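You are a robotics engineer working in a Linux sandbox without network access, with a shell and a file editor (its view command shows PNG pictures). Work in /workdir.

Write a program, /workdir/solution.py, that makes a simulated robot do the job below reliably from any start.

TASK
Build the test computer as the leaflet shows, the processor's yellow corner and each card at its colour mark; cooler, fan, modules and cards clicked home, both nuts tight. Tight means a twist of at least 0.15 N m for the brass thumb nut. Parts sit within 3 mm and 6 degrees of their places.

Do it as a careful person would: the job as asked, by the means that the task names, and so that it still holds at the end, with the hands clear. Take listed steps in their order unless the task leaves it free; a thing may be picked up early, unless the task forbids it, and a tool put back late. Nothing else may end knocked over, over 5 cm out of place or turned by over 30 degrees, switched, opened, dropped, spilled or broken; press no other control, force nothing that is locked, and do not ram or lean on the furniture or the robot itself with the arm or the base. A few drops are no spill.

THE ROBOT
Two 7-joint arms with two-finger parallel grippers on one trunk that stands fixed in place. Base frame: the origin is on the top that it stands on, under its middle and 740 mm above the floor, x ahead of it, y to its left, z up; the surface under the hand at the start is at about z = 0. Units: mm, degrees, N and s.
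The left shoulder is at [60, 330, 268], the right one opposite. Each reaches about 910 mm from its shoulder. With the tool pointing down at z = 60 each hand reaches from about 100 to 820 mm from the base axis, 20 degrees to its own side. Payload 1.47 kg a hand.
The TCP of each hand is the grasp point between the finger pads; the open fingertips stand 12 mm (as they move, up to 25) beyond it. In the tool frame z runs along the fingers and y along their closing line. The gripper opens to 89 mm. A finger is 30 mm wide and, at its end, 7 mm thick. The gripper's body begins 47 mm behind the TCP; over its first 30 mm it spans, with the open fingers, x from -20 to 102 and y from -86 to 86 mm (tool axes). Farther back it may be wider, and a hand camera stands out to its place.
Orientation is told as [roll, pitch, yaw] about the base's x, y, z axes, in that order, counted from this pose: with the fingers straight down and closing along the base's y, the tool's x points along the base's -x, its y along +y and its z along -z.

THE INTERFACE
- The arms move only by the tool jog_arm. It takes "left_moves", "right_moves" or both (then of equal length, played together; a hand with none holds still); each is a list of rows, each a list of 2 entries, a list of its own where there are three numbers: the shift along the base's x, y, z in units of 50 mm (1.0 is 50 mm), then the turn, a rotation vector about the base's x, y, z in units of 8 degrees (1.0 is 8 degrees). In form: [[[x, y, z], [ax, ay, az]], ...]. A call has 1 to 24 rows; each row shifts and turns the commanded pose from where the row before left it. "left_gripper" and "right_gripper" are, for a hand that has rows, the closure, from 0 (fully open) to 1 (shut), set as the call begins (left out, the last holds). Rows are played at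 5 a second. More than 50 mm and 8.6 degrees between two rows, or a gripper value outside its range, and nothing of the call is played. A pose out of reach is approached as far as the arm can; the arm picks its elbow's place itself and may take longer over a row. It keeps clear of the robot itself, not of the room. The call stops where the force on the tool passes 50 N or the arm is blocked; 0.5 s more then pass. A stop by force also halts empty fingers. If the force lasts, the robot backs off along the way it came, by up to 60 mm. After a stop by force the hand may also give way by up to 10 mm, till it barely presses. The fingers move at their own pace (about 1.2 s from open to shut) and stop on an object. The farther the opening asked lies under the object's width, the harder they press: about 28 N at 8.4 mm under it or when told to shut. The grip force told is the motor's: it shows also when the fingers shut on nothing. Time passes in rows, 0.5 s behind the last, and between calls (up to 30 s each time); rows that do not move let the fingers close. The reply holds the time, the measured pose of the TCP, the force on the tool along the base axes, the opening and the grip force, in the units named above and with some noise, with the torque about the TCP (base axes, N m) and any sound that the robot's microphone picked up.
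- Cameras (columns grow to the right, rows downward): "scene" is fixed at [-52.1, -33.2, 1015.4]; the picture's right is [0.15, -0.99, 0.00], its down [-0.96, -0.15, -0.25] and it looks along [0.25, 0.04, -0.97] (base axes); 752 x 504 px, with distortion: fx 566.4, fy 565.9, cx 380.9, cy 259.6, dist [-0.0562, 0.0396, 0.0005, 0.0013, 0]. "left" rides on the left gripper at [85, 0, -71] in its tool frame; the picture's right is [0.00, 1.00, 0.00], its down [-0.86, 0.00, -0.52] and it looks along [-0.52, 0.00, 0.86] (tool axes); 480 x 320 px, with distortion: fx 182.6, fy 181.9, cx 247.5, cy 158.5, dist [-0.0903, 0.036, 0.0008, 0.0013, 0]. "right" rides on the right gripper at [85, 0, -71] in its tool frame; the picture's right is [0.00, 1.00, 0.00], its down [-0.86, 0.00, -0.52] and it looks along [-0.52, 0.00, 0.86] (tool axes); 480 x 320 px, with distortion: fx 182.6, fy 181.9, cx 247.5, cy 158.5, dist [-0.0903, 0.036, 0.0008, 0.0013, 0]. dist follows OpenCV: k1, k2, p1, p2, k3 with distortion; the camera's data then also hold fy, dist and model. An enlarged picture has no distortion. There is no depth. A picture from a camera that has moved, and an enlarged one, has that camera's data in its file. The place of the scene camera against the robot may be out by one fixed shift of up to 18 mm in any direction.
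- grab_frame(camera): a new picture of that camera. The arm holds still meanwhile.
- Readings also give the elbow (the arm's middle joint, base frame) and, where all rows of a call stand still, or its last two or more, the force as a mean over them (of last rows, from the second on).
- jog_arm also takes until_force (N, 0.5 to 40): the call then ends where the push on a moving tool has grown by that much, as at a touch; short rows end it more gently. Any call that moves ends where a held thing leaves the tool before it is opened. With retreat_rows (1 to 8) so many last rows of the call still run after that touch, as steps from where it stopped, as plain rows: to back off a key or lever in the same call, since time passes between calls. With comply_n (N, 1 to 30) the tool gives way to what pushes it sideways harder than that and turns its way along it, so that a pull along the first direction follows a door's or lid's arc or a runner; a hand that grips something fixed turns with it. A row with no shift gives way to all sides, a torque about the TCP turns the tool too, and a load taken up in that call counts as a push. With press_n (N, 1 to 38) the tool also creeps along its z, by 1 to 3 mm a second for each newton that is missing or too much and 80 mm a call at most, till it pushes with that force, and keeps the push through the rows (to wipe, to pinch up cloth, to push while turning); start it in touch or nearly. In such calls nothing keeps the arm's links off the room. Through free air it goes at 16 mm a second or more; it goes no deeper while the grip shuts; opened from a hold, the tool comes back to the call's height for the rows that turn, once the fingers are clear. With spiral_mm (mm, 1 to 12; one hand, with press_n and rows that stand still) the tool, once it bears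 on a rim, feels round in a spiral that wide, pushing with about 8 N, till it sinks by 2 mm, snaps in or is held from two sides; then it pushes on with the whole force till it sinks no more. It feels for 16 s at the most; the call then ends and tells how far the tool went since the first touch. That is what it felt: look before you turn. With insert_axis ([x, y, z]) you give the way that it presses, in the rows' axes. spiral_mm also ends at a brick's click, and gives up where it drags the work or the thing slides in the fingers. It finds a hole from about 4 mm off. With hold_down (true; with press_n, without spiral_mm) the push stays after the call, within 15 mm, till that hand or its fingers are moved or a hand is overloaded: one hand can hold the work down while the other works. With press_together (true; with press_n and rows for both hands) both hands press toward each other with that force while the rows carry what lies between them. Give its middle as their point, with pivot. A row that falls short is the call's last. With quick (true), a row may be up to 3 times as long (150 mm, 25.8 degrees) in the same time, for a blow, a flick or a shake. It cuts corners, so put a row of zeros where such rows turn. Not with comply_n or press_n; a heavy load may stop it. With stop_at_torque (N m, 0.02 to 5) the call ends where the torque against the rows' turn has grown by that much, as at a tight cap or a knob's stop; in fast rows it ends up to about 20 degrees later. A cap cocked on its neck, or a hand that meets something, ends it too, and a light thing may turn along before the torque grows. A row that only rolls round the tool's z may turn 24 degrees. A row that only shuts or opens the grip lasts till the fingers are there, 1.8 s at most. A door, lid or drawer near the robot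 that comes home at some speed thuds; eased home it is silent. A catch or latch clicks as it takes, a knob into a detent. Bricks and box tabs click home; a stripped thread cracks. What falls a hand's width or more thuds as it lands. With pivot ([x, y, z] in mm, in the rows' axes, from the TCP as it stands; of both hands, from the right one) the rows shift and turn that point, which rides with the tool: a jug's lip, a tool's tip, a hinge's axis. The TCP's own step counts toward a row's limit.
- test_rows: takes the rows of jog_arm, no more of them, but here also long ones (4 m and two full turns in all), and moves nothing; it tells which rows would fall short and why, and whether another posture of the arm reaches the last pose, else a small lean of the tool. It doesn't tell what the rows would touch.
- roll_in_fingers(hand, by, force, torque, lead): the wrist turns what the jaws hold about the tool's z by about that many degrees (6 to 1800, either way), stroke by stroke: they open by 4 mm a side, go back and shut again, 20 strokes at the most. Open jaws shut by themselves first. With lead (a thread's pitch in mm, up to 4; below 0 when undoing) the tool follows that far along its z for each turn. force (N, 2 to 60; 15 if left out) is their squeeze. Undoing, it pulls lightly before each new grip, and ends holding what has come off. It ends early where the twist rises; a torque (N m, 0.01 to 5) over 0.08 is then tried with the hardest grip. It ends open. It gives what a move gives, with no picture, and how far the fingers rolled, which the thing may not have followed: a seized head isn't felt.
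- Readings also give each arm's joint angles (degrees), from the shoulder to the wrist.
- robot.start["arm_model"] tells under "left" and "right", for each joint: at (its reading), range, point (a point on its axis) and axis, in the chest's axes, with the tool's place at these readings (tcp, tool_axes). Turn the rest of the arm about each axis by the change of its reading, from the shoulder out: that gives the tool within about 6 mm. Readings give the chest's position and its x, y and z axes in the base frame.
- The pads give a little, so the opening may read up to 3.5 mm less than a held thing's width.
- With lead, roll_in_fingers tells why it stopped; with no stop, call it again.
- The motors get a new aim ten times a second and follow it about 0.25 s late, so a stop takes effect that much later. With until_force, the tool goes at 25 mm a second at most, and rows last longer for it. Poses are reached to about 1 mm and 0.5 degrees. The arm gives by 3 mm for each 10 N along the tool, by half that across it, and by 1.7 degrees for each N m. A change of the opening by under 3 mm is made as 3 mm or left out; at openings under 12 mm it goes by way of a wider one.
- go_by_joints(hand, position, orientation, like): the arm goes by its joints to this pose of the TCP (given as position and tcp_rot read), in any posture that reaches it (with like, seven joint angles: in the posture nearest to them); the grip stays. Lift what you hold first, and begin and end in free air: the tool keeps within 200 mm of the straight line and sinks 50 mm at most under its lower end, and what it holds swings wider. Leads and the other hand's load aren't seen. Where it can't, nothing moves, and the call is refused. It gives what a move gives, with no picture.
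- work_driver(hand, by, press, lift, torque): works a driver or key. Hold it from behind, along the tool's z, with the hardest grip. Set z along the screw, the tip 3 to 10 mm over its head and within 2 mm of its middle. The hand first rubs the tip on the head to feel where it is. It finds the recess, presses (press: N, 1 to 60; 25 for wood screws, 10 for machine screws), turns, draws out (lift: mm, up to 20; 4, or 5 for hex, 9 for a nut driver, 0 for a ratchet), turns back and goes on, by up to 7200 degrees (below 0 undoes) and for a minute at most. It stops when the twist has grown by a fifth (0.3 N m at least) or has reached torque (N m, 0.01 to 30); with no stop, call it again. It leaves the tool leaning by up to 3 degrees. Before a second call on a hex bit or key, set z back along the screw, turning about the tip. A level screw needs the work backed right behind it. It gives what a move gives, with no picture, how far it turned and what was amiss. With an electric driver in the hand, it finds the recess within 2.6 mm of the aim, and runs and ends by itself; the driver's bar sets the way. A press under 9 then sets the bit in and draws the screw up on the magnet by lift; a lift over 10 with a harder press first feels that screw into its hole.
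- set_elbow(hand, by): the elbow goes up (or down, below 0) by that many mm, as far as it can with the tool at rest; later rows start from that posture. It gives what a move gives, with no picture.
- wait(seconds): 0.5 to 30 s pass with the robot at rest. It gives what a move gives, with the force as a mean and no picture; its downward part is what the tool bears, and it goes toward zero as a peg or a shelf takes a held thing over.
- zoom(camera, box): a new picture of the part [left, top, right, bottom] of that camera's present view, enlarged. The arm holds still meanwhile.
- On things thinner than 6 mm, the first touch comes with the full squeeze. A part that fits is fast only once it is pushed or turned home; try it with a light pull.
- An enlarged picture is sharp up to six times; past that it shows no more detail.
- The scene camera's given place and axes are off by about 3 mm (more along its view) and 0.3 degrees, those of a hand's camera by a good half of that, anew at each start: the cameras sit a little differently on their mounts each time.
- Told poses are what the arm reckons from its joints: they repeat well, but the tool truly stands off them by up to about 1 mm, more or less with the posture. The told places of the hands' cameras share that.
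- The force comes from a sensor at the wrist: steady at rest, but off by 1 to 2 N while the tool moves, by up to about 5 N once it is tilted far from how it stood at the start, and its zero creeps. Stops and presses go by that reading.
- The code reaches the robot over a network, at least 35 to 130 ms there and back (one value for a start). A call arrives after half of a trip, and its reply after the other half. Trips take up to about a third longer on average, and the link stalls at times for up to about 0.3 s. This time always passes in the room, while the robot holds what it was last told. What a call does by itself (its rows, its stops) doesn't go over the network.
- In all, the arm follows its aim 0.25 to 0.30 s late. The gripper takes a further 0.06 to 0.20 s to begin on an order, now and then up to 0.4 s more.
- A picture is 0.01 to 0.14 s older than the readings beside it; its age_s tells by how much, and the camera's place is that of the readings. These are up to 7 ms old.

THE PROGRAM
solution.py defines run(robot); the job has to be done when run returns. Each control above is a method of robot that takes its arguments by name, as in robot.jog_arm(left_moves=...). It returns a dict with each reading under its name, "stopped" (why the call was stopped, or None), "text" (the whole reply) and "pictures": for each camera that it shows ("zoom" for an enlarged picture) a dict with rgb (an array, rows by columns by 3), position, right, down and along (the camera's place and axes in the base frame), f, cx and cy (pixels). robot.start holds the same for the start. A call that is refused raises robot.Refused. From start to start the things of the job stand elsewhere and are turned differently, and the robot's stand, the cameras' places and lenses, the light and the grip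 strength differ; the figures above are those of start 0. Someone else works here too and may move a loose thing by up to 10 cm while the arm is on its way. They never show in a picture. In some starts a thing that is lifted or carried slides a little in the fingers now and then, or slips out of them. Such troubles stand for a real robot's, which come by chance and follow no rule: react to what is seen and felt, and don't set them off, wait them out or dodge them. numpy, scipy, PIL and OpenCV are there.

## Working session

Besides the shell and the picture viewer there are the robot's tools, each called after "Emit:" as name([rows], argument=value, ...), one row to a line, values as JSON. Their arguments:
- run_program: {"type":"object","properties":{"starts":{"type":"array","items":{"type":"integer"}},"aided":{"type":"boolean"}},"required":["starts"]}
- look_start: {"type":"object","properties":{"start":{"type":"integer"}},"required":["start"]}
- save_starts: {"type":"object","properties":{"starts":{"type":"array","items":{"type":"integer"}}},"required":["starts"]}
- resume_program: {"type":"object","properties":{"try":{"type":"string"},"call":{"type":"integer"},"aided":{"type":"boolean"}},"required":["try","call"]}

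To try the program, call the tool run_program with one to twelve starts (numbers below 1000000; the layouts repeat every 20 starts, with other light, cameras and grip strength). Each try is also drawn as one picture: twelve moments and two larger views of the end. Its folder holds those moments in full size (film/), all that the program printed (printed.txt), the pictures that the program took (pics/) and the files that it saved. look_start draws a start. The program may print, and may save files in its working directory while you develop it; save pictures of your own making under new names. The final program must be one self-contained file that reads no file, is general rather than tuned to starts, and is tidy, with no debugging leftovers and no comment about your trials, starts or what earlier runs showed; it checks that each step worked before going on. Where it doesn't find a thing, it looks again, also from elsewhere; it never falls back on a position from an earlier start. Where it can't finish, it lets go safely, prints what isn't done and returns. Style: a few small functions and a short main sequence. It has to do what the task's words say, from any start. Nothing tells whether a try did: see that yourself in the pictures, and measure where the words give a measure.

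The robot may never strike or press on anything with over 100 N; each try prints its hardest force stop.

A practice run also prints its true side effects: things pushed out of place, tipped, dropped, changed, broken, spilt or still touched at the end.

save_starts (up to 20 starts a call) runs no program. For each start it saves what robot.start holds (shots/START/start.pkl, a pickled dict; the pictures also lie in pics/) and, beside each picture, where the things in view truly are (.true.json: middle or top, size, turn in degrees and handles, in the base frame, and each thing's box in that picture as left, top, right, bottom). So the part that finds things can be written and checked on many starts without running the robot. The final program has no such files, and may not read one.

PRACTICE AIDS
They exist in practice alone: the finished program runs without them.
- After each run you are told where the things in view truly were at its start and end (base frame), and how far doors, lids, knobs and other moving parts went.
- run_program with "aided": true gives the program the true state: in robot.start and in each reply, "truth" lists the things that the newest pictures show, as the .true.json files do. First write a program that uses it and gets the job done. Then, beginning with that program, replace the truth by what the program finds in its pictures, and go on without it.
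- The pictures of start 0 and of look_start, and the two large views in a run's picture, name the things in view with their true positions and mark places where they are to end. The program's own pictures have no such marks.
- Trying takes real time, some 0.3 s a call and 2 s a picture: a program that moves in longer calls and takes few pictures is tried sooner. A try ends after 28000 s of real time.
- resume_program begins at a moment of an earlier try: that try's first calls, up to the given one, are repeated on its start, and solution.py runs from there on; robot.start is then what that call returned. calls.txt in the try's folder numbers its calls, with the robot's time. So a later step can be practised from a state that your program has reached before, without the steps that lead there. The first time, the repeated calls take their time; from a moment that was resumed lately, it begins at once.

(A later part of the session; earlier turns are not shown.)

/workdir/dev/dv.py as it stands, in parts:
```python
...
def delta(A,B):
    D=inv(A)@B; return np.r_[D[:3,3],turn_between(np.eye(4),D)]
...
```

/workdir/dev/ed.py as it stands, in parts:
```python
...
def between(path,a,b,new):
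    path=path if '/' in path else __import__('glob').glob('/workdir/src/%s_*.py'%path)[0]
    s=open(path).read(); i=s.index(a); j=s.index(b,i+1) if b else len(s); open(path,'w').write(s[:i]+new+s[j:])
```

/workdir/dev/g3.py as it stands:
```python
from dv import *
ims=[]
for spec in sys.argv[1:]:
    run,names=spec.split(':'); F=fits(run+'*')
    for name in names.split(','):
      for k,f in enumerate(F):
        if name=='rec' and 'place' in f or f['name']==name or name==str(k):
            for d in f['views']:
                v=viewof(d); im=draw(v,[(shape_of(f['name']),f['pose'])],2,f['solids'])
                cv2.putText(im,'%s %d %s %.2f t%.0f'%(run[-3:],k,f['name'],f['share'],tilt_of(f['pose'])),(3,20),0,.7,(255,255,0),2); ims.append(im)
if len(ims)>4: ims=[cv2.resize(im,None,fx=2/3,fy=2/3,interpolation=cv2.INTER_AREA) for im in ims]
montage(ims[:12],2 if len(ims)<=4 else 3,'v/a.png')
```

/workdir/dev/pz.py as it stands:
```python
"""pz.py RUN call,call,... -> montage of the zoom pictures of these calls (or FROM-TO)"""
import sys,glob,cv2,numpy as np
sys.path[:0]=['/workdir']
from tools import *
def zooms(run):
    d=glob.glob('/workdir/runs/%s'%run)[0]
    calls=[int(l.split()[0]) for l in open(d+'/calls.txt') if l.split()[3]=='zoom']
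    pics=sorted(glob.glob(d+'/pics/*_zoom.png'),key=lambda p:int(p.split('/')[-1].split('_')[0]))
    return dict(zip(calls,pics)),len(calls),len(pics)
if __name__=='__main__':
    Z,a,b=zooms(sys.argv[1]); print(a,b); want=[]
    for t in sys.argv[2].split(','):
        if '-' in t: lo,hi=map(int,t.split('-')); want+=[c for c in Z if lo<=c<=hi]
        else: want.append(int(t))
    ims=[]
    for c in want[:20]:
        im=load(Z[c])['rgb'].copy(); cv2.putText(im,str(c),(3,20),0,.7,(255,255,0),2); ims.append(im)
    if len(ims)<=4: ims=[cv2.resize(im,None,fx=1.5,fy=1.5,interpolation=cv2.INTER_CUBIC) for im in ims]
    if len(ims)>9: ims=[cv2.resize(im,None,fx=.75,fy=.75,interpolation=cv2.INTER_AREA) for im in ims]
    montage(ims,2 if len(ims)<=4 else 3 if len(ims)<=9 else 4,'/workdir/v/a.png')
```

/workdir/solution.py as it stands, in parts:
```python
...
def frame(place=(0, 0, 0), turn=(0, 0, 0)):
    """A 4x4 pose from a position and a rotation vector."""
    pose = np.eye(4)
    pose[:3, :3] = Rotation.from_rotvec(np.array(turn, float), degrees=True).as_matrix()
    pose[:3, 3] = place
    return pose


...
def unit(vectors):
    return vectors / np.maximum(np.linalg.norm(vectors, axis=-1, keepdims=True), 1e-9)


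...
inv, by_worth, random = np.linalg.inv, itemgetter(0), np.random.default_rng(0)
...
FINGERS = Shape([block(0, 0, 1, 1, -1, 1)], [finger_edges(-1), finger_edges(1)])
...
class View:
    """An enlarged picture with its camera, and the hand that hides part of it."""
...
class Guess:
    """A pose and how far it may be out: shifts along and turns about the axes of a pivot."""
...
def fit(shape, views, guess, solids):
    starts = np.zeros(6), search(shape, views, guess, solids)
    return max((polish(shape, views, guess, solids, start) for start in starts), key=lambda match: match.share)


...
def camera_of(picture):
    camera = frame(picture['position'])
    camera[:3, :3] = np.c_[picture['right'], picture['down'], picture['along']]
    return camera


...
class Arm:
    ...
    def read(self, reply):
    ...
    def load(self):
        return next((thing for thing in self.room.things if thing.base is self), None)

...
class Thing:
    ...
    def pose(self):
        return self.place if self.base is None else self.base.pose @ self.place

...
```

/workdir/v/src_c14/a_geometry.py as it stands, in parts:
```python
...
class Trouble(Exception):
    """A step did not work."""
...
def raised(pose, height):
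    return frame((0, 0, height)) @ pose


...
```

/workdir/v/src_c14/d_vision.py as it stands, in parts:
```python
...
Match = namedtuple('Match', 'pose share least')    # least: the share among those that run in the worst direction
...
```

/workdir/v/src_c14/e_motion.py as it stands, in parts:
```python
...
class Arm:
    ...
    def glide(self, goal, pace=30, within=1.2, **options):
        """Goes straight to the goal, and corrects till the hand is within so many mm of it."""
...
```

```bash
cd /workdir; for s in 164 168 171; do python3 dev/sum.py 051_start$s bad 2600 | sed -E 's/( (Cs|Cr|Pr|Fn|Rr|My|Cd|Br|Nt)[0-9]+(\([^)]*\))?){5,}/ ../g'; done
```

```text
##### 051_start164 3 regulator#32: pick right tilt 0.3 tool tilt 10.0 mid [-12.9 -4.2 37.2] Rr82 Rr73 [g1.7] DROP l70 [g0.0] 
   !! regulator: dropped on purpose
      .. {rec#59 REGULATOR 0.68 x1 [391 -292 17] tilt 108} surveyed s74 [] {rec#60 REGULATOR 0.72 x2 [390 -290 13] tilt 107} pick right tilt 107.1 tool tilt 17.2 mid [22 0 28.0] Rr55 Rr71 edge [-0.1 0.1 0.0] [0.1 -0.8 0.7] [g0.0] <#96 stopped in row 1 (right hand): the held thing left the tool> 
   !! regulator: the fingers missed it
      .. {rec#77 REGULATOR 0.69 x1 [393 -282 28] tilt 56} surveyed s121 [] {rec#78 REGULATOR 0.74 x2 [393 -285 20] tilt 106} pick right tilt 106.3 tool tilt 0.0 mid [-22.0 -1.1 21.7] Rr59 Rr76 edge [-1.0 -0.1 3.2] [-0.2 -0.1 1.2] [g9.2] 
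   !! regulator: the fingers missed it
      .. {rec#95 REGULATOR 0.68 x1 [394 -301 17] tilt 108} surveyed s169 [] {rec#96 REGULATOR 0.64 x2 [394 -300 12] tilt 107} push right [-11.6 43.4 0] tool tilt 6.9 z 12.1 [g0.0] pushed [-11.7 41.7 0.2] {rec#97 REGULATOR 0.71 x2 [393 -298 14] tilt 107} pick left tilt 107.1 tool tilt 17.1 mid [22 0 28.0] Rr58 Rr66 edge [-0.3 0.1 0.4] [0.3 0.6 0.6] [g0.0] <#211 stopped in row 1 (left hand): the held thing left the tool> 
   !! regulator: the fingers missed it
      .. {rec#114 REGULATOR 0.68 x1 [394 -305 14] tilt 108} surveyed s236 [] {rec#115 REGULATOR 0.67 x2 [395 -304 11] tilt 106} pick left tilt 105.7 tool tilt 15.7 mid [22 -0 28.0] Rr74 Rr80 edge [0.5 -0.6 0.5] [0.4 0.4 0] [g0.0] 
   !! regulator: the fingers missed it
      .. {rec#133 REGULATOR 0.65 x1 [394 -303 22] tilt 109} surveyed s285 [] {rec#134 REGULATOR 0.64 x2 [392 -304 9] tilt 106} push right [0 50 0] tool tilt 9.4 z 13.7 [g0.0] <#302 TOUCH> pushed [-0.1 43.8 0.2] {rec#135 REGULATOR 0.70 x2 [397 -264 13] tilt 107} pick right tilt 107.0 tool tilt 37.5 mid [-33.1 0 8.6] Rr83 Rr87 <#323 TOUCH> 
   !! regulator: the right hand met something
      .. {rec#152 REGULATOR 0.72 x1 [398 -264 12] tilt 106} surveyed s348 [] {rec#153 REGULATOR 0.64 x2 [398 -263 12] tilt 99} push right [-22.5 -38.9 0] 
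4 mem#419: pick right tilt 3.0 tool tilt 20.0 mid [-0.7 0 22.8] My88 My85 [g3.6] DROP l110 <#432 stopped in row 7 (right hand): the held thing left the tool> [g0.0] 
   !! memory module: dropped on purpose
      .. {rec#174 MEMORY 0.67 x1 [250 -221 18] tilt 68} surveyed s462 [] {rec#175 MEMORY 0.52 x2 [252 -222 25] tilt 62} pick right tilt 61.6 tool tilt 28.5 mid [-38 0 24.8] My82 My68 <#481 TOUCH> 
   !! memory module: the right hand met something
      .. {rec#192 MEMORY 0.60 x1 [249 -221 16] tilt 75} surveyed s506 []
5 mem#506: pick right tilt 6.0 tool tilt 14.5 mid [-7.2 -3.0 31.2] My65 My76 [g1.7] 
   !! memory module: it slipped out
      <#524 heard: thud> .. {rec#210 MEMORY 0.56 x1 [267 -230 22] tilt 20} surveyed s546 [] {rec#211 MEMORY 0.39 x2 [268 -215 22] tilt 18} pick right tilt 18.1 tool tilt 21.4 mid [14.6 -0 28.0] My82 My68 [g0.0] 
   !! memory module: the fingers missed it
      .. {rec#228 MEMORY 0.47 x1 [275 -229 47] tilt 30} surveyed s592 []
4 mem#592: {rec#229 MEMORY 0.50 x2 [238 -216 23] tilt 2} pick left tilt 0.0 tool tilt 10.0 mid [-0.7 0 20.5] My61 My46(#231 -0,-0,-0,0,0,-0) 
   !! memory module: the fingers met something
      .. {rec#246 MEMORY 0.43 x1 [257 -229 23] tilt 102} surveyed s641 [] {rec#247 MEMORY 0.42 x2 [238 -216 21] tilt 6} pick left tilt 0.0 tool tilt 10.0 mid [0.7 0 20.5] My69 My70 
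   !! memory module: the fingers met something
      .. {rec#265 MEMORY 0.42 x1 [252 -224 17] tilt 85} surveyed s691 []
5 mem#691: {rec#266 MEMORY 0.21 x2 [257 -213 24] tilt 64} {rec#267 MEMORY 0.28 x2 [232 -219 21] tilt 112} push left [0 50 0] tool tilt 1.4 z 10.0 [g0.0] <#709 TOUCH> pushed [0 20 -0.3] {rec#268 MEMORY 0.45 x2 [216 -203 13] tilt 156} push left [0 50 0] tool tilt 4.0 z 23.3 [g0.0] pushed [0.2 47.9 0.7] {rec#269 MEMORY 0.36 x2 [224 -155 23] tilt 19} pick right tilt 18.8 tool tilt 27.1 mid [0.7 0 22.8] My61 My75 [g5.9] DROP l20 [g0.0] 
   !! memory module: dropped on purpose
     
RESULT [3, 4, 5] real 4032 cpu 951 zoo 336/158 go_ 154/252 jog 248/207 wai 33/18
##### 051_start168 3 regulator#26: pick right tilt 2.4 tool tilt 10.0 mid [-1.7 4.2 34.6] Rr69 Rr72 [g1.5] Fs88 Rr56 Rr71(#43 6,-0,2,-1,-0,-0) Rr71(#44 6,-0,2,-1,-0,-0) tilt -0.6 seat 35.0 0.0 DROP t0.5 [g0.0] 
   !! regulator: dropped on purpose
      .. {rec#59 REGULATOR 0.21 x1 [293 -54 31] tilt 28} {rec#60 REGULATOR 0.52 x1 [342 -158 21] tilt 97} surveyed s70 [] {rec#61 REGULATOR 0.58 x2 [342 -158 22] tilt 98} pick right tilt 98.3 tool tilt 36.6 mid [-22.6 1.7 8.6] Rr77 Rr77 [g63.9] lay [340.3 118.3 28.3] tool tilt 15.0 part tilt 86.8 margin 35.0 {rec#64 REGULATOR 0.69 x2 [365 119 -1] tilt 105} pick left tilt 104.7 tool tilt 0.0 mid [21.9 -1.0 22.9] Rr76 Rr70 edge [-0.6 0.7 2.3] [-0.7 0.1 1.3] [g27.9] 
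   !! regulator: the fingers missed it
      .. {rec#81 REGULATOR 0.75 x1 [374 121 5] tilt 106} surveyed s147 [] {rec#82 REGULATOR 0.68 x2 [376 120 11] tilt 107} pick left tilt 106.8 tool tilt 0.0 mid [22 1.2 21.8] Rr65 Rr81 edge [0.2 -0.7 2.0] [0.2 -0.2 0.9] [g29.7] 
   !! regulator: the fingers missed it
      .. {rec#99 REGULATOR 0.77 x1 [384 116 1] tilt 106} surveyed s195 [] {rec#100 REGULATOR 0.59 x2 [383 116 3] tilt 107} push right [-25 -43.3 0] tool tilt 8.4 z 14.0 [g0.0] pushed [-24.9 -40.8 -0.6] {rec#101 REGULATOR 0.67 x2 [383 117 4] tilt 108} pick left tilt 107.8 tool tilt 14.0 mid [-31.5 -0 10.0] Rr87 Rr88 [g59.7] lay [360 -31.1 22.5] tool tilt 0.0 part tilt 93.8 margin 35.0 {rec#104 REGULATOR 0.69 x2 [360 1 3] tilt 106} pick right tilt 106.4 tool tilt 16.4 mid [-22 0 28.0] Rr61 Rr63 edge [-0.1 0.5 3.1] [-0.3 -0.3 1.1] [g0.0] 
   !! regulator: the fingers missed it
      .. {rec#121 REGULATOR 0.70 x1 [364 -13 2] tilt 107} surveyed s287 [] {rec#122 REGULATOR 0.74 x2 [364 -13 5] tilt 107} pick left tilt 107.3 tool tilt 0.0 mid [21.9 1.2 21.8] Rr58 Rr68 edge [0.5 0.6 3.5] [-0.1 0.4 -0.3] [g40.5] pick right tilt 45.2 tool tilt 45.2 mid [15 4.2 32.5] <#316 heard: thud | stopped in row 4 (left hand): the held thing left the tool> Rr46(#125 -5,-0,0,-0,-2,-2) Rr41(#126 -4,-0,0,0,1,1) [g0.0] 
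   !! regulator: the fingers missed it
      lay [380.6 27.2 34.1] tool tilt 0.0 part tilt 108.9 margin 34.4 {rec#127 REGULATOR 0.22 x2 [295 30 21] tilt 21} {rec#128 REGULATOR 0.26 x2 [279 24 18] tilt 2} pick left tilt 0.0 tool tilt 28.4 mid [7.0 2.1 33
4 mem#605: pick left tilt 6.1 tool tilt 0.0 mid [-0 0 18.2] My83 My66 <#615 TOUCH> 
   !! memory module: the left hand met something
      .. surveyed s641 [] pick right tilt 6.0 tool tilt 30.0 mid [0 0 24.7] My87 My76 [g3.9] Fs78 My72 My74 My72 tilt 0.0 seat 18.3 -90.0 DROP t0.6 <#662 heard: thud> [g0.0] 
   !! memory module: dropped on purpose
      .. {rec#212 MEMORY 0.33 x1 [184 15 15] tilt 58} {rec#213 MEMORY 0.27 x1 [156 -215 43] tilt 111} {rec#214 MEMORY 0.45 x1 [190 27 23] tilt 9} surveyed s689 []
5 mem#689: pick left tilt 5.7 tool tilt 20.0 mid [-14.8 0 27.9] My75 My76 [g3.9] DROP l40 [g0.0] 
   !! memory module: dropped on purpose
      .. {rec#232 MEMORY 0.64 x1 [165 -217 13] tilt 66} surveyed s736 [] {rec#233 MEMORY 0.73 x2 [168 -216 16] tilt 63} push left [-6.4 24.1 0] tool tilt 5.6 z 6.0 [g0.0] <#754 TOUCH> pushed [-3.9 13.9 1.5] {rec#234 MEMORY 0.71 x2 [166 -215 16] tilt 70} push left [0 50 0] tool tilt 21.6 z 0.5 [g0.0] <#776 TOUCH> pushed [0.1 13.2 1.5] {rec#235 MEMORY 0.68 x2 [166 -203 15] tilt 71} push left [0 40 0] tool tilt 11.4 z 5.1 [g0.0] <#796 TOUCH> pushed [0.4 15.2 1.5] {rec#236 MEMORY 0.66 x2 [167 -202 15] tilt 67} push left [0 40 0] tool tilt 18.9 z 11.0 
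   !! REFUSED go_by_joints it found no way there; nothing moved
      
   !! memory module: it found no way there; nothing moved
      .. {rec#252 MEMORY 0.45 x1 [175 -207 29] tilt 13} surveyed s833 []
4 mem#833: {rec#253 MEMORY 0.37 x2 [199 13 15] tilt 6} pick left tilt 0.0 tool tilt 23.7 mid [-36.7 -3.3 23.3] My96 My61 <#855 TOUCH> 
   !! memory module: the left hand met something
      .. {rec#270 MEMORY 0.35 x1 [188 14 15] tilt 75} {rec#271 MEMORY 0.33 x1 [198 62 56] tilt 139} {rec#272 MEMORY 0.45 x1 [191 26 25] tilt 9} surveyed s883 [] {rec#273 MEMORY 0.56 x2 [201 14 12] tilt 7} push right [14.4 -3.8 0] tool tilt 5.8 z 22.7 [g0.0] <#900 TOUCH> pushed [1.3 0 0.4] {rec#274 MEMORY 0.45 x2 [201 7 13] tilt 3} pick left tilt 0.0 tool tilt 17.6 mid [37.8 2.9 31.9] My78 My66 
   !! memory module: the fingers met something
      .. {rec#291 MEMORY 0.32 x1 [200 20 28] tilt 80} {rec#292 MEMORY 0.27 x1 [225 51 23] tilt 14} {rec#293 MEMORY 0.44 x1 [231 2 50] tilt 98} surveyed s951 []
5 mem#951: {rec#294 MEMORY 0.65 x2 [166 -202 15] tilt 67} push right [0 45 0] tool tilt 24.4 z 6.5 [g0.0] <#968 TOUCH> pushed [0.5 3.8 0.3] {rec#295 MEMORY 0.66 x2 [165 -201 15] tilt 71} push right [7.7 28.9 0] tool tilt 32.9 z 3.4 [g0.0] <#989 TOUCH> pushed [2.3 7.6 0.6] {rec#296 MEMORY 0.62 x2 [166 -196 18] tilt 67} pick left tilt 67.1 tool tilt 9.1 mid [-55.5 0.3 25.8] My70 My61 edge [0.5 -0.3 7.9] [0.1 -0.2 -0.4] [g30.3] pick right tilt 45.2 tool tilt 45.2 mid [15 -0 18.2] My69(#299 5,0,-0,0,0,-2) My68 [g3.9] Fs96 My77 tilt -1.4 seat 19.2 90.0 Cs78 Cs67 touch 5.6 press 1 [-1.6 0.2 -0.0]
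4 mem#1058: {rec#305 MEMORY 0.44 x2 [205 10 27] tilt 6} pick left tilt 0.0 tool tilt 10.0 mid [0.1 0 25.4] My38(#306 -1,2,0,-0,-0,0) 
   !! memory module: it is not where it was
     
RESULT [3, 4] real 4770 cpu 1341 zoo 399/189 go_ 252/416 jog 405/351 wai 33/15
##### 051_start171 3 regulator#27: pick right tilt 0.8 tool tilt 0.0 mid [0 4.2 32.5] Rr91 Rr75 [g1.6] DROP l110 <#42 heard: thud> [g0.0] 
   !! regulator: dropped on purpose
      .. {rec#55 REGULATOR 0.65 x1 [396 -281 13] tilt 107} surveyed s67 [] {rec#56 REGULATOR 0.71 x2 [396 -281 13] tilt 107} pick right tilt 107.4 tool tilt 0.0 mid [22.0 1.2 21.3] Rr69 Rr80 edge [-0.0 -0.1 2.9] [-0.4 0.2 1.9] [g40.4] 
   !! regulator: it slipped out
      <#93 heard: thud> .. {rec#73 REGULATOR 0.15 x1 [411 -247 34] tilt 17} {rec#74 REGULATOR 0.65 x1 [396 -362 12] tilt 95} surveyed s115 [] {rec#75 REGULATOR 0.62 x2 [396 -361 10] tilt 93} pick right tilt 92.8 tool tilt 0.0 mid [20.7 -0.2 31.3] Rr67 Rr80 edge [0.0 -0.5 0.4] [0.1 0.2 0.3] [g42.0] pick left tilt 45.0 tool tilt 45.8 mid [-12.9 4.2 37.2] Rr76 Rr77 [g1.6] Fs84 Rr89 tilt 0.2 seat 35.0 0.0 Cs92 Cs85 touch 5.3 press 1 [-0.3 1.5 0.0]
4 mem#177: pick right tilt 7.4 tool tilt 7.4 mid [-0 0 18.2] My84 My87 [g3.6] DROP l70 [g0.0] 
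   !! memory module: dropped on purpose
      .. {rec#99 MEMORY 0.43 x1 [261 -227 38] tilt 46} surveyed s221 [] {rec#100 MEMORY 0.56 x2 [248 -218 20] tilt 87} pick left tilt 86.5 tool tilt 0.0 mid [-37.9 -0 25.6] My89 My76 edge [-0.0 -0.1 2.8] [0 -0.6 0.7] [g4.0] 
   !! memory module: the fingers missed it
      .. {rec#116 MEMORY 0.59 x1 [267 -221 21] tilt 113} surveyed s268 []
5 mem#268: pick left tilt 2.0 tool tilt 0.0 mid [-0 0 18.2] My87 My79 [g3.6] DROP l110 <#283 heard: thud> [g0.0] 
   !! memory module: dropped on purpose
      .. {rec#132 MEMORY 0.58 x1 [283 -227 22] tilt 11} surveyed s309 [] {rec#133 MEMORY 0.58 x2 [279 -215 23] tilt 5} pick right tilt 0.0 tool tilt 0.0 mid [-0 0 23.2] My58 My53 [g0.0] 
   !! memory module: the fingers missed it
      .. {rec#149 MEMORY 0.61 x1 [282 -226 20] tilt 12} surveyed s355 []
4 mem#355: {rec#150 MEMORY 0.57 x2 [261 -216 22] tilt 61} push left [0 50 0] tool tilt 2.7 z 2.8 [g0.0] <#374 TOUCH> pushed [0.2 26.8 1.7] {rec#151 MEMORY 0.42 x2 [264 -206 25] tilt 66} push right [0 40 0] tool tilt 12.2 z 6.6 [g0.0] pushed [-0.3 38.1 0.2] {rec#152 MEMORY 0.63 x2 [264 -174 19] tilt 67} pick right tilt 67.1 tool tilt 4.1 mid [-31.0 0.1 22.3] My79 My71 edge [0.6 0.4 6.1] [0.4 0.8 0.1] [g30.0] pick left tilt 45.0 tool tilt 48.4 mid [0.7 0 22.8] My66 My58 [g7.6] 
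   !! memory module: the fingers missed it
      lay [109.0 119.2 27.7] tool tilt 0.0 part tilt 71.9 margin 33.0 {rec#157 MEMORY 0.53 x2 [142 120 4] tilt 91} pick right tilt 90.7 tool tilt 0.0 mid [38 -0 25.0] My82 My64 edge [0.2 0.1 3.1] [0.5 0.9 0] [g30.8] pick left tilt 44.9 tool tilt 45.8 mid [-0.7 0 20.5] My47(#160 -1,0,0,0,2,-3) My42(#161 -0,0,0,-0,0,0) [g4.4] Fs89 My85 tilt 1.0 seat 32.2 90.0 Cs70 Cs79 touch 5.4 press 1 [0.7 0.8 -0.2]
5 mem#500: {rec#166 MEMORY 0.25 x2 [318 -224 61] tilt 67} {rec#167 MEMORY 0.15 x2 [367 -146 31] tilt 20} pick right tilt 66.5 tool tilt 2.1 mid [38.0 0 13.2] My35(#168 -5,2,-0,-0,-0,1) 
   !! memory module: it is not where it was
      .. {rec#181 MEMORY 0.28 x1 [283 -228 23] tilt 13} {rec#182 MEMORY 0.57 x1 [148 126 8] tilt 90} surveyed s540 [] {rec#183 MEMORY 0.51 x2 [144 123 -1] tilt 92} push right [35.3 -35.3 0] tool tilt 7.9 z 3.5 [g0.0] pushed [34.5 -35.2 0.1] {rec#184 MEMORY 0.37 x2 [145 110 18] tilt 31} pick right tilt 30.5 tool tilt 31.7 mid [0.7 0 20.5] My46(#185 0,0,0,-0,-0,0) My43(#186 -0,0,0,0,0,0) [g0.0] 
   !! memory module: the fingers missed it
      .. {rec#199 MEMORY 0.57 x1 [150 120 6] tilt 89} surveyed s605 [] {rec#200 MEMORY 0.54 x2 [147 119 -1] tilt 83} pick right tilt 82.6 tool tilt 0.0 mid [-37.9 -0 25.7] My73 My71 edge [0.5 -0.1 3.6] [0.3 1 0.5] [g14.4] 
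   !! memory module: the fingers missed it
     
RESULT [5] real 3484 cpu 663 zoo 244/135 go_ 138/220 jog 239/240 wai 23/11
```

```bash
cd /workdir; export PYTHONPATH=$PYTHONPATH:dev; python3 dev/g3.py 051_start171:100,133,184,200 051_start164:175,211
```

```text
(no output)
```

View /workdir/v/a.png

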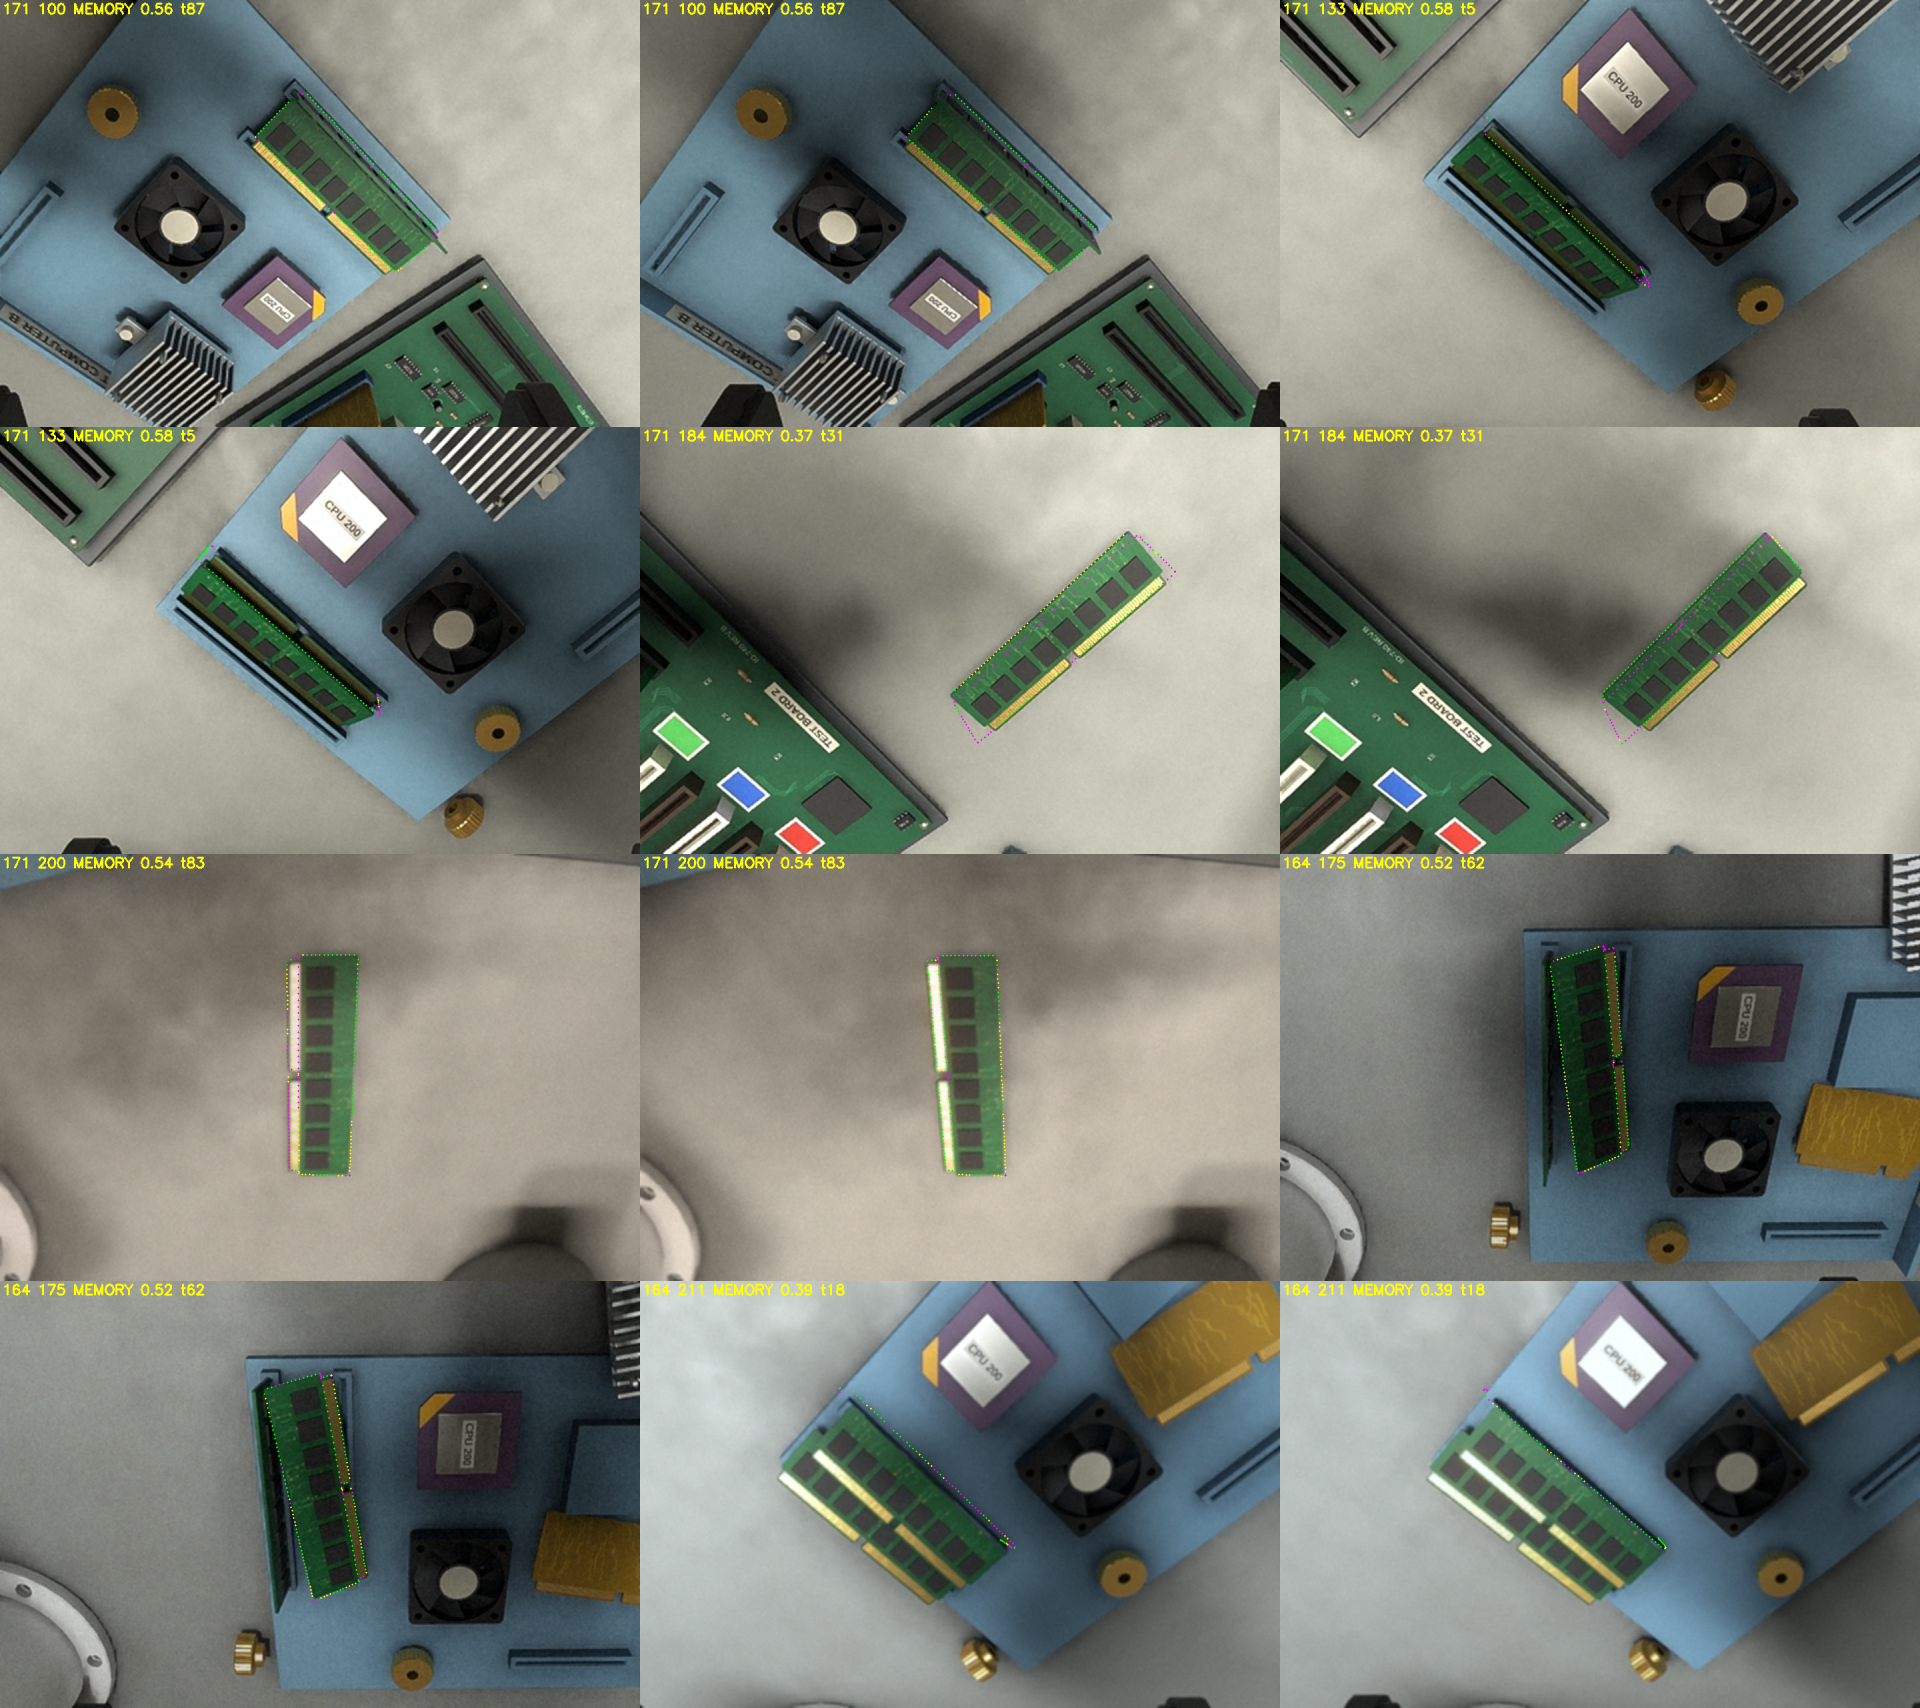

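```bash
cd /workdir; export PYTHONPATH=$PYTHONPATH:dev; cat > dev/k3.py <<'E'
from dv import *
from pz import zooms, load
rows=[]
for d in sorted(glob.glob('/workdir/runs/04[4-9]*')+glob.glob('/workdir/runs/05*')):
    run=d.split('/')[-1]
    if not open(d+'/calls.txt').read().startswith('1 ') or 'CP=' in open(d+'/solution.py').read()[:10**7]: continue
    Z,_,_=zooms(run)
    if not all(c in Z for c in (1,2,3,4)): continue
    for side,cs in (('right',(1,2)),('left',(3,4))):
        M=frame((85,0,-70.5)); M[:3,:3]=np.c_[(0,1,0),unit(np.array([-.857,0,-.515])),unit(np.array([-.515,0,.857]))]
        views=[]
        for c in cs:
            p=load(Z[c]); views.append(View(p,camera_of(p),[])); pose=camera_of(p)@inv(M)
        old=fit(FINGERS,views,Guess(pose,pose,(2,2,2,.2,.02,.2)),[])
        new=[fit(FINGERS,views,Guess(pose,pose,(2.5,2,k,.3,.02,.3)),[]) for k in (2,4,6)]
        best=max(new,key=lambda m:m.share)
        again=fit(FINGERS,views,Guess(best.pose,best.pose,(1,1,1,.3,.02,.3)),[])
        rows.append([old.share,*[m.share for m in new],again.share,*delta(pose@M,again.pose@M)[:3],*(delta(pose,again.pose)-delta(pose,old.pose))])
        if min(rows[-1][:5])<.85: print(run,side,np.array(rows[-1]))
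rows=np.array(rows); print(len(rows),rows.mean(0),rows.std(0),rows.min(0),sep='\n')
E
time python3 dev/k3.py
```

```text
050_start142 right [ 0.84  0.84  0.84  0.84  0.84 -1.74 -1.8  -2.73  0.    0.   -0.    0.    0.    0.  ]
051_start165 left [ 0.85  0.87  0.87  0.87  0.92 -0.03 -1.18 -0.9   0.01  0.    0.   -0.01 -0.    0.03]
052_start200 left [ 0.76  0.75  0.74  0.74  0.74  0.39 -0.01  1.39  0.    0.04 -0.02  0.03  0.    0.09]
052_start203 right [ 0.85  0.85  0.85  0.85  0.85 -0.12 -0.42 -1.11  0.01 -0.01  0.    0.01  0.   -0.04]
052_start205 right [ 0.78  0.92  0.92  0.92  0.92 -0.33  2.62 -6.22 -0.    0.07 -0.39 -0.23  0.    0.12]
052_start209 right [ 1.    1.    0.79  0.79  1.   -0.35 -0.77  1.03  0.   -0.03  0.   -0.08  0.   -0.05]
116
[ 0.96  0.96  0.96  0.96  0.97 -0.13  0.13  0.13 -0.    0.   -0.   -0.   -0.    0.  ]
[0.04 0.04 0.04 0.04 0.04 0.97 1.09 2.18 0.01 0.02 0.04 0.05 0.   0.04]
[ 0.76  0.75  0.74  0.74  0.74 -2.76 -2.37 -6.22 -0.04 -0.05 -0.39 -0.23 -0.   -0.13]
real	2m11.532s
user	1m50.189s
sys	0m15.192s
```

```bash
cd /workdir; export PYTHONPATH=$PYTHONPATH:dev; python3 - <<'E'
from ed import *
between('e',"        seen, share, _ = fit(FINGERS, views",None,'''        best = Match(self.pose, 0, 0)
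        for depth in 2, 4, 6, 2:
            match = fit(FINGERS, views, Guess(best.pose, self.pose, (2.5, 2, depth, 0.3, 0.02, 0.3)), [])
            best = match if match.share >= best.share else best
        if best.share < 0.65:
            self.glide(raised(self.aim, 20), within=3)
            raise Trouble(f'the {self.side} fingers are not to be seen')
        self.mount = inv(best.pose) @ self.pose @ self.mount
''')
E
tail -16 src/e_motion.py; python3 dev/build.py dev/log.py dev/x7.py LAST=2 PATIENCE=1
```

```text
            views.append([self.look(point, span) for span in spans])
        return list(zip(*views))

    def calibrate(self):
        """Finds the camera's true place on the hand from its view of the open fingers."""
        views = [self.look(apply(self.pose, (0, y, 0)), 22) for y in (-47, 47)]
        for view in views:
            view.hand = []
        best = Match(self.pose, 0, 0)
        for depth in 2, 4, 6, 2:
            match = fit(FINGERS, views, Guess(best.pose, self.pose, (2.5, 2, depth, 0.3, 0.02, 0.3)), [])
            best = match if match.share >= best.share else best
        if best.share < 0.65:
            self.glide(raised(self.aim, 20), within=3)
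            raise Trouble(f'the {self.side} fingers are not to be seen')
        self.mount = inv(best.pose) @ self.pose @ self.mount
2061 lines
```

Emit:
run_program(starts=[208,205,211,228], aided=true)

```text
start 208: the program ran to its end; ended at 189 s after 119 calls; force stops 0; side effects: none; picture: runs/054_start208/film.png
truly, at the start (base frame, mm): test computer chassis middle [194.0, 29.0, 59.0], turned -87.0 degrees; processor middle [232.0, -196.0, 22.0], turned -90.0 degrees; clamp bar middle [222.0, 221.0, 23.0], turned -2.0 degrees; processor cooler middle [304.0, -211.0, 35.0], turned -90.0 degrees; cooler fan middle [233.0, -268.0, 20.0], turned -90.0 degrees; regulator module middle [301.0, -321.0, 33.0], turned -90.0 degrees; memory module middle [177.0, -221.0, 28.0], turned -90.0 degrees; memory module middle [145.0, -222.0, 28.0], turned -90.0 degrees; video card middle [228.0, 358.0, 52.0], turned -92.0 degrees; sound card middle [226.0, 313.0, 52.0], turned -92.0 degrees; modem card middle [224.0, 268.0, 52.0], turned -92.0 degrees; brass thumb nut middle [320.0, -359.0, 11.0], turned 11.0 degrees; brass thumb nut middle [233.0, -336.0, 18.0], turned 127.0 degrees; computer leaflet middle [518.0, 34.0, 133.0], turned -89.0 degrees; chip holder middle [243.0, -256.0, 14.0], turned -90.0 degrees; card holder middle [228.0, 291.0, 14.0], turned -92.0 degrees
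truly, at the end (base frame, mm): test computer chassis middle [191.0, 26.0, 59.0], turned -88.0 degrees; processor middle [218.0, -29.0, 26.0], turned -88.0 degrees; clamp bar middle [222.0, 221.0, 23.0], turned -2.0 degrees; processor cooler middle [218.0, -29.0, 42.0], turned 92.0 degrees; cooler fan middle [263.0, -280.0, 19.0], turned -96.0 degrees; regulator module middle [301.0, -320.0, 33.0], turned -90.0 degrees; memory module middle [177.0, -221.0, 28.0], turned -90.0 degrees; memory module middle [145.0, -222.0, 28.0], turned -90.0 degrees; video card middle [228.0, 358.0, 52.0], turned -92.0 degrees; sound card middle [226.0, 313.0, 52.0], turned -92.0 degrees; modem card middle [224.0, 268.0, 52.0], turned -92.0 degrees; brass thumb nut middle [320.0, -359.0, 11.0], turned 11.0 degrees; brass thumb nut middle [233.0, -336.0, 18.0], turned 127.0 degrees
line, as far along as the tool got
fan: the right hand met something
  #113 181s jog r {'gripper': 0.21} p[241.7, -267.6, 47.8] r[-0.2, -20.0, -179.4] F[0.0, 0.1, -0.1] g70.3/0  
  #114 182s jog r  p[241.2, -267.5, 67.2] r[-0.2, -19.9, -179.4] F[-0.1, 0.1, -0.2] g70.3/0  
  #115 184s jog r  p[241.8, -267.5, 172.1] r[-0.2, -19.9, -179.4] F[0.0, 0.1, 0.0] g70.3/0  
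  #117 187s go_ r  p[309.6, -261.6, 355.7] r[-2.2, -8.3, -171.6] F[-0.1, -0.1, 0.0] g70.3/0 [-3, -36, 11, 126, 8, 98, -3] 
  #118 188s go_ r  p[345.3, -350.7, 500.4] r[-0.1, 0.0, 179.9] F[-0.1, -0.1, 0.0] g70.3/0 [15, -27, -11, 96, -5, 111, 3] 
  #119 189s go_ l  p[344.9, 349.7, 499.8] r[0.0, 0.0, -179.9] F[-0.3, 0.2, 0.5] g88.8/0 [56, -36, -31, 95, -19, 116, 22] 
RESULT [2] real 144 cpu 42 zoo 47/21 go_ 19/14 jog 51/41 wai 2/1                                                                                                                                                                                                                                                                                                                                                                                                                                                                                                                                                                                                                                                                                                                                                                                                                                                                                                                                                                                                                                                                                                                                                                                                                                                                                                                                                                                                                                                                                                                                                                                                                                                                                                                                                                     .

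start 205: the program ran to its end; ended at 236 s after 151 calls; force stops 0; side effects: none; picture: runs/054_start205/film.png
truly, at the start (base frame, mm): test computer chassis middle [292.0, 73.0, 59.0], turned -88.0 degrees; processor middle [275.0, -145.0, 22.0], turned -90.0 degrees; clamp bar middle [313.0, 280.0, 23.0], turned -1.0 degrees; processor cooler middle [347.0, -160.0, 35.0], turned -90.0 degrees; cooler fan middle [275.0, -217.0, 20.0], turned -90.0 degrees; regulator module middle [343.0, -270.0, 33.0], turned -90.0 degrees; memory module middle [220.0, -170.0, 28.0], turned -90.0 degrees; memory module middle [188.0, -170.0, 28.0], turned -90.0 degrees; video card middle [315.0, 416.0, 52.0], turned -91.0 degrees; sound card middle [314.0, 371.0, 52.0], turned -91.0 degrees; modem card middle [314.0, 326.0, 52.0], turned -91.0 degrees; brass thumb nut middle [166.0, -312.0, 11.0], turned 140.0 degrees; brass thumb nut middle [253.0, -277.0, 18.0], turned 90.0 degrees; computer leaflet middle [572.0, 146.0, 133.0], turned -90.0 degrees; chip holder middle [285.0, -205.0, 14.0], turned -90.0 degrees; card holder middle [317.0, 350.0, 14.0], turned -91.0 degrees
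truly, at the end (base frame, mm): test computer chassis middle [292.0, 73.0, 59.0], turned -88.0 degrees; processor middle [318.0, 17.0, 26.0], turned -88.0 degrees; clamp bar middle [313.0, 280.0, 23.0], turned -1.0 degrees; processor cooler middle [318.0, 18.0, 42.0], turned -88.0 degrees; cooler fan middle [318.0, 18.0, 65.0], turned -88.0 degrees; regulator module middle [343.0, -269.0, 33.0], turned -90.0 degrees; memory module middle [220.0, -170.0, 28.0], turned -90.0 degrees; memory module middle [188.0, -170.0, 28.0], turned -90.0 degrees; video card middle [315.0, 416.0, 52.0], turned -91.0 degrees; sound card middle [314.0, 371.0, 52.0], turned -91.0 degrees; modem card middle [314.0, 326.0, 52.0], turned -91.0 degrees; brass thumb nut middle [166.0, -312.0, 11.0], turned 140.0 degrees; brass thumb nut middle [253.0, -277.0, 18.0], turned 90.0 degrees
.35} p[322.8, 18.4, 83.9] r[0.1, -9.4, -178.2] F[-0.6, 0.0, 0.4] g58.0/0  
  #144 225s jog r  p[322.5, 18.4, 103.4] r[0.1, -9.4, -178.2] F[-0.5, 0.1, 0.1] g58.0/0  
  #145 227s jog r  p[322.5, 17.8, 169.3] r[0.1, -9.4, -178.2] F[-0.6, -0.1, 0.3] g58.0/0  
  #147 230s jog r {'gripper': 0.24} p[322.5, 17.8, 169.1] r[0.1, -9.4, -178.2] F[-0.8, 0.1, 0.4] g68.0/0  
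  #149 233s go_ r  p[414.8, -143.9, 348.9] r[-0.4, -3.8, -176.6] F[-0.5, 0.2, 0.3] g68.0/0 [35, -12, -7, 109, 0, 86, 24] 
  #150 235s go_ r  p[345.0, -349.6, 499.5] r[0.0, 0.1, -179.9] F[-0.5, -0.1, 0.4] g68.0/0 [15, -27, -11, 96, -5, 111, 3] 
  #151 236s go_ l  p[345.3, 350.3, 500.0] r[-0.2, -0.1, 179.9] F[-0.2, -0.1, 0.2] g88.8/0 [55, -35, -30, 95, -19, 116, 21] 
RESULT built real 156 cpu 43 zoo 51/23 go_ 22/13 jog 76/59 wai 2/1                                                                                                                                                                                                                                                                                                                                                                                                                                                                                                                                                                                                                                                                                                                                                                                                                                                                                                                                                                                                                                                                                                                                                                                                                                                                                                                                                                                                                                                                                                                                                                                                                                                                                                                                                                     .

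start 211: the program ran to its end; ended at 245 s after 150 calls; force stops 0; side effects: none; picture: runs/054_start211/film.png
truly, at the start (base frame, mm): test computer chassis middle [343.0, 6.0, 59.0], turned -95.0 degrees; processor middle [325.0, -195.0, 22.0], turned -90.0 degrees; clamp bar middle [330.0, 242.0, 23.0], turned 13.0 degrees; processor cooler middle [397.0, -210.0, 35.0], turned -90.0 degrees; cooler fan middle [325.0, -267.0, 20.0], turned -90.0 degrees; regulator module middle [393.0, -320.0, 33.0], turned -90.0 degrees; memory module middle [270.0, -220.0, 28.0], turned -90.0 degrees; memory module middle [238.0, -220.0, 28.0], turned -90.0 degrees; video card middle [300.0, 376.0, 52.0], turned -77.0 degrees; sound card middle [310.0, 332.0, 52.0], turned -77.0 degrees; modem card middle [320.0, 288.0, 52.0], turned -77.0 degrees; brass thumb nut middle [303.0, -327.0, 18.0], turned 90.0 degrees; computer leaflet middle [618.0, 2.0, 133.0], turned -85.0 degrees; chip holder middle [335.0, -255.0, 14.0], turned -90.0 degrees
truly, at the end (base frame, mm): test computer chassis middle [343.0, 6.0, 59.0], turned -95.0 degrees; processor middle [363.0, -52.0, 26.0], turned -95.0 degrees; clamp bar middle [330.0, 242.0, 23.0], turned 13.0 degrees; processor cooler middle [363.0, -52.0, 42.0], turned -95.0 degrees; cooler fan middle [363.0, -52.0, 65.0], turned -94.0 degrees; regulator module middle [393.0, -319.0, 33.0], turned -90.0 degrees; memory module middle [270.0, -220.0, 28.0], turned -90.0 degrees; memory module middle [238.0, -220.0, 28.0], turned -90.0 degrees; video card middle [300.0, 376.0, 52.0], turned -77.0 degrees; sound card middle [310.0, 332.0, 52.0], turned -77.0 degrees; modem card middle [320.0, 288.0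, 52.0], turned -77.0 degrees; brass thumb nut middle [254.0, -364.0, 11.0], turned 179.0 degrees; brass thumb nut middle [303.0, -327.0, 18.0], turned 90.0 degrees
pper': 0.35} p[363.4, -52.2, 82.8] r[0.1, 2.0, -94.5] F[-0.1, 0.1, 0.5] g58.0/0  
  #143 235s jog r  p[364.3, -52.1, 101.1] r[0.1, 2.0, -94.5] F[-0.1, 0.0, 0.4] g58.0/0  
  #144 236s jog r  p[363.5, -52.5, 167.6] r[0.1, 2.0, -94.6] F[0.0, 0.2, 0.2] g58.0/0  
  #146 239s jog r {'gripper': 0.24} p[363.4, -52.2, 167.5] r[0.0, 2.2, -94.2] F[0.0, 0.1, 0.2] g68.1/0  
  #148 242s go_ r  p[424.1, -182.3, 343.8] r[0.6, 1.1, -135.5] F[-0.1, 0.1, 0.8] g68.1/0 [27, -18, -4, 116, -1, 80, -21] 
  #149 244s go_ r  p[344.9, -350.1, 500.7] r[-0.1, 0.2, 179.9] F[-0.2, -0.4, 0.8] g68.1/0 [14, -27, -11, 96, -5, 111, 3] 
  #150 245s go_ l  p[344.6, 350.2, 500.2] r[0.1, -0.1, 180.0] F[-0.1, 0.3, -0.2] g88.8/0 [55, -35, -30, 95, -19, 116, 21] 
RESULT built real 173 cpu 49 zoo 52/25 go_ 21/12 jog 75/60 wai 2/1                                                                                                                                                                                                                                                                                                                                                                                                                                                                                                                                                                                                                                                                                                                                                                                                                                                                                                                                                                                                                                                                                                                                                                                                                                                                                                                                                                                                                                                                                              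                                                                                                                                                                                                                                                                       .

start 228: the program ran to its end; ended at 254 s after 149 calls; force stops 0; side effects: none; picture: runs/054_start228/film.png
truly, at the start (base frame, mm): test computer chassis middle [194.0, 29.0, 59.0], turned -87.0 degrees; processor middle [232.0, -196.0, 22.0], turned -90.0 degrees; clamp bar middle [222.0, 221.0, 23.0], turned -2.0 degrees; processor cooler middle [304.0, -211.0, 35.0], turned -90.0 degrees; cooler fan middle [233.0, -268.0, 20.0], turned -90.0 degrees; regulator module middle [301.0, -321.0, 33.0], turned -90.0 degrees; memory module middle [177.0, -221.0, 28.0], turned -90.0 degrees; memory module middle [145.0, -222.0, 28.0], turned -90.0 degrees; video card middle [228.0, 358.0, 52.0], turned -92.0 degrees; sound card middle [226.0, 313.0, 52.0], turned -92.0 degrees; modem card middle [224.0, 268.0, 52.0], turned -92.0 degrees; brass thumb nut middle [320.0, -359.0, 11.0], turned 11.0 degrees; brass thumb nut middle [233.0, -336.0, 18.0], turned 127.0 degrees; computer leaflet middle [518.0, 34.0, 133.0], turned -89.0 degrees; chip holder middle [243.0, -256.0, 14.0], turned -90.0 degrees
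truly, at the end (base frame, mm): test computer chassis middle [194.0, 29.0, 59.0], turned -87.0 degrees; processor middle [221.0, -26.0, 26.0], turned -87.0 degrees; clamp bar middle [222.0, 221.0, 23.0], turned -2.0 degrees; processor cooler middle [221.0, -26.0, 42.0], turned 93.0 degrees; cooler fan middle [221.0, -26.0, 65.0], turned -87.0 degrees; regulator module middle [301.0, -320.0, 33.0], turned -90.0 degrees; memory module middle [177.0, -221.0, 28.0], turned -90.0 degrees; memory module middle [145.0, -222.0, 28.0], turned -90.0 degrees; video card middle [228.0, 358.0, 52.0], turned -92.0 degrees; sound card middle [226.0, 313.0, 52.0], turned -92.0 degrees; modem card middle [224.0, 268.0, 52.0], turned -92.0 degrees; brass thumb nut middle [320.0, -359.0, 11.0], turned 11.0 degrees; brass thumb nut middle [233.0, -336.0, 18.0], turned 127.0 degrees
.4, -25.5, 85.3] r[-0.4, -19.4, -176.9] F[0.0, 0.3, 0.1] g58.1/0  
  #142 244s jog r  p[230.2, -25.8, 105.2] r[-0.4, -19.3, -176.9] F[-0.3, 0.4, -0.1] g58.1/0  
  #143 246s jog r  p[229.7, -25.8, 171.1] r[-0.4, -19.4, -176.9] F[-0.4, 0.6, 0.1] g58.1/0  
  #145 249s jog r {'gripper': 0.23} p[229.8, -25.7, 170.9] r[-0.4, -19.4, -176.9] F[-0.4, 0.6, -0.1] g68.1/0  
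  #147 251s go_ r  p[362.0, -144.3, 342.3] r[-4.0, -8.7, -173.9] F[-0.1, 0.4, 0.0] g68.1/0 [30, -18, -3, 116, 6, 89, 22] 
  #148 253s go_ r  p[344.9, -350.5, 500.5] r[-0.2, 0.3, 179.9] F[0.1, 0.2, 0.0] g68.1/0 [15, -28, -11, 96, -5, 111, 3] 
  #149 254s go_ l  p[345.0, 350.1, 499.6] r[-0.1, -0.1, 180.0] F[0.4, -0.1, -0.4] g88.8/0 [57, -36, -31, 95, -20, 116, 22] 
RESULT built real 173 cpu 44 zoo 51/25 go_ 21/15 jog 75/65 wai 2/1                                                                                                                                                                                                                                                                                                                                                                                                                                                                                                                                                                                                                                                                                                                                                                                                                                                                                                                                                                                                                                                                                                                                                                                                                                                                                                                                                                                                                                                                                                                                                                                                                                                                                                                                                                     .
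```

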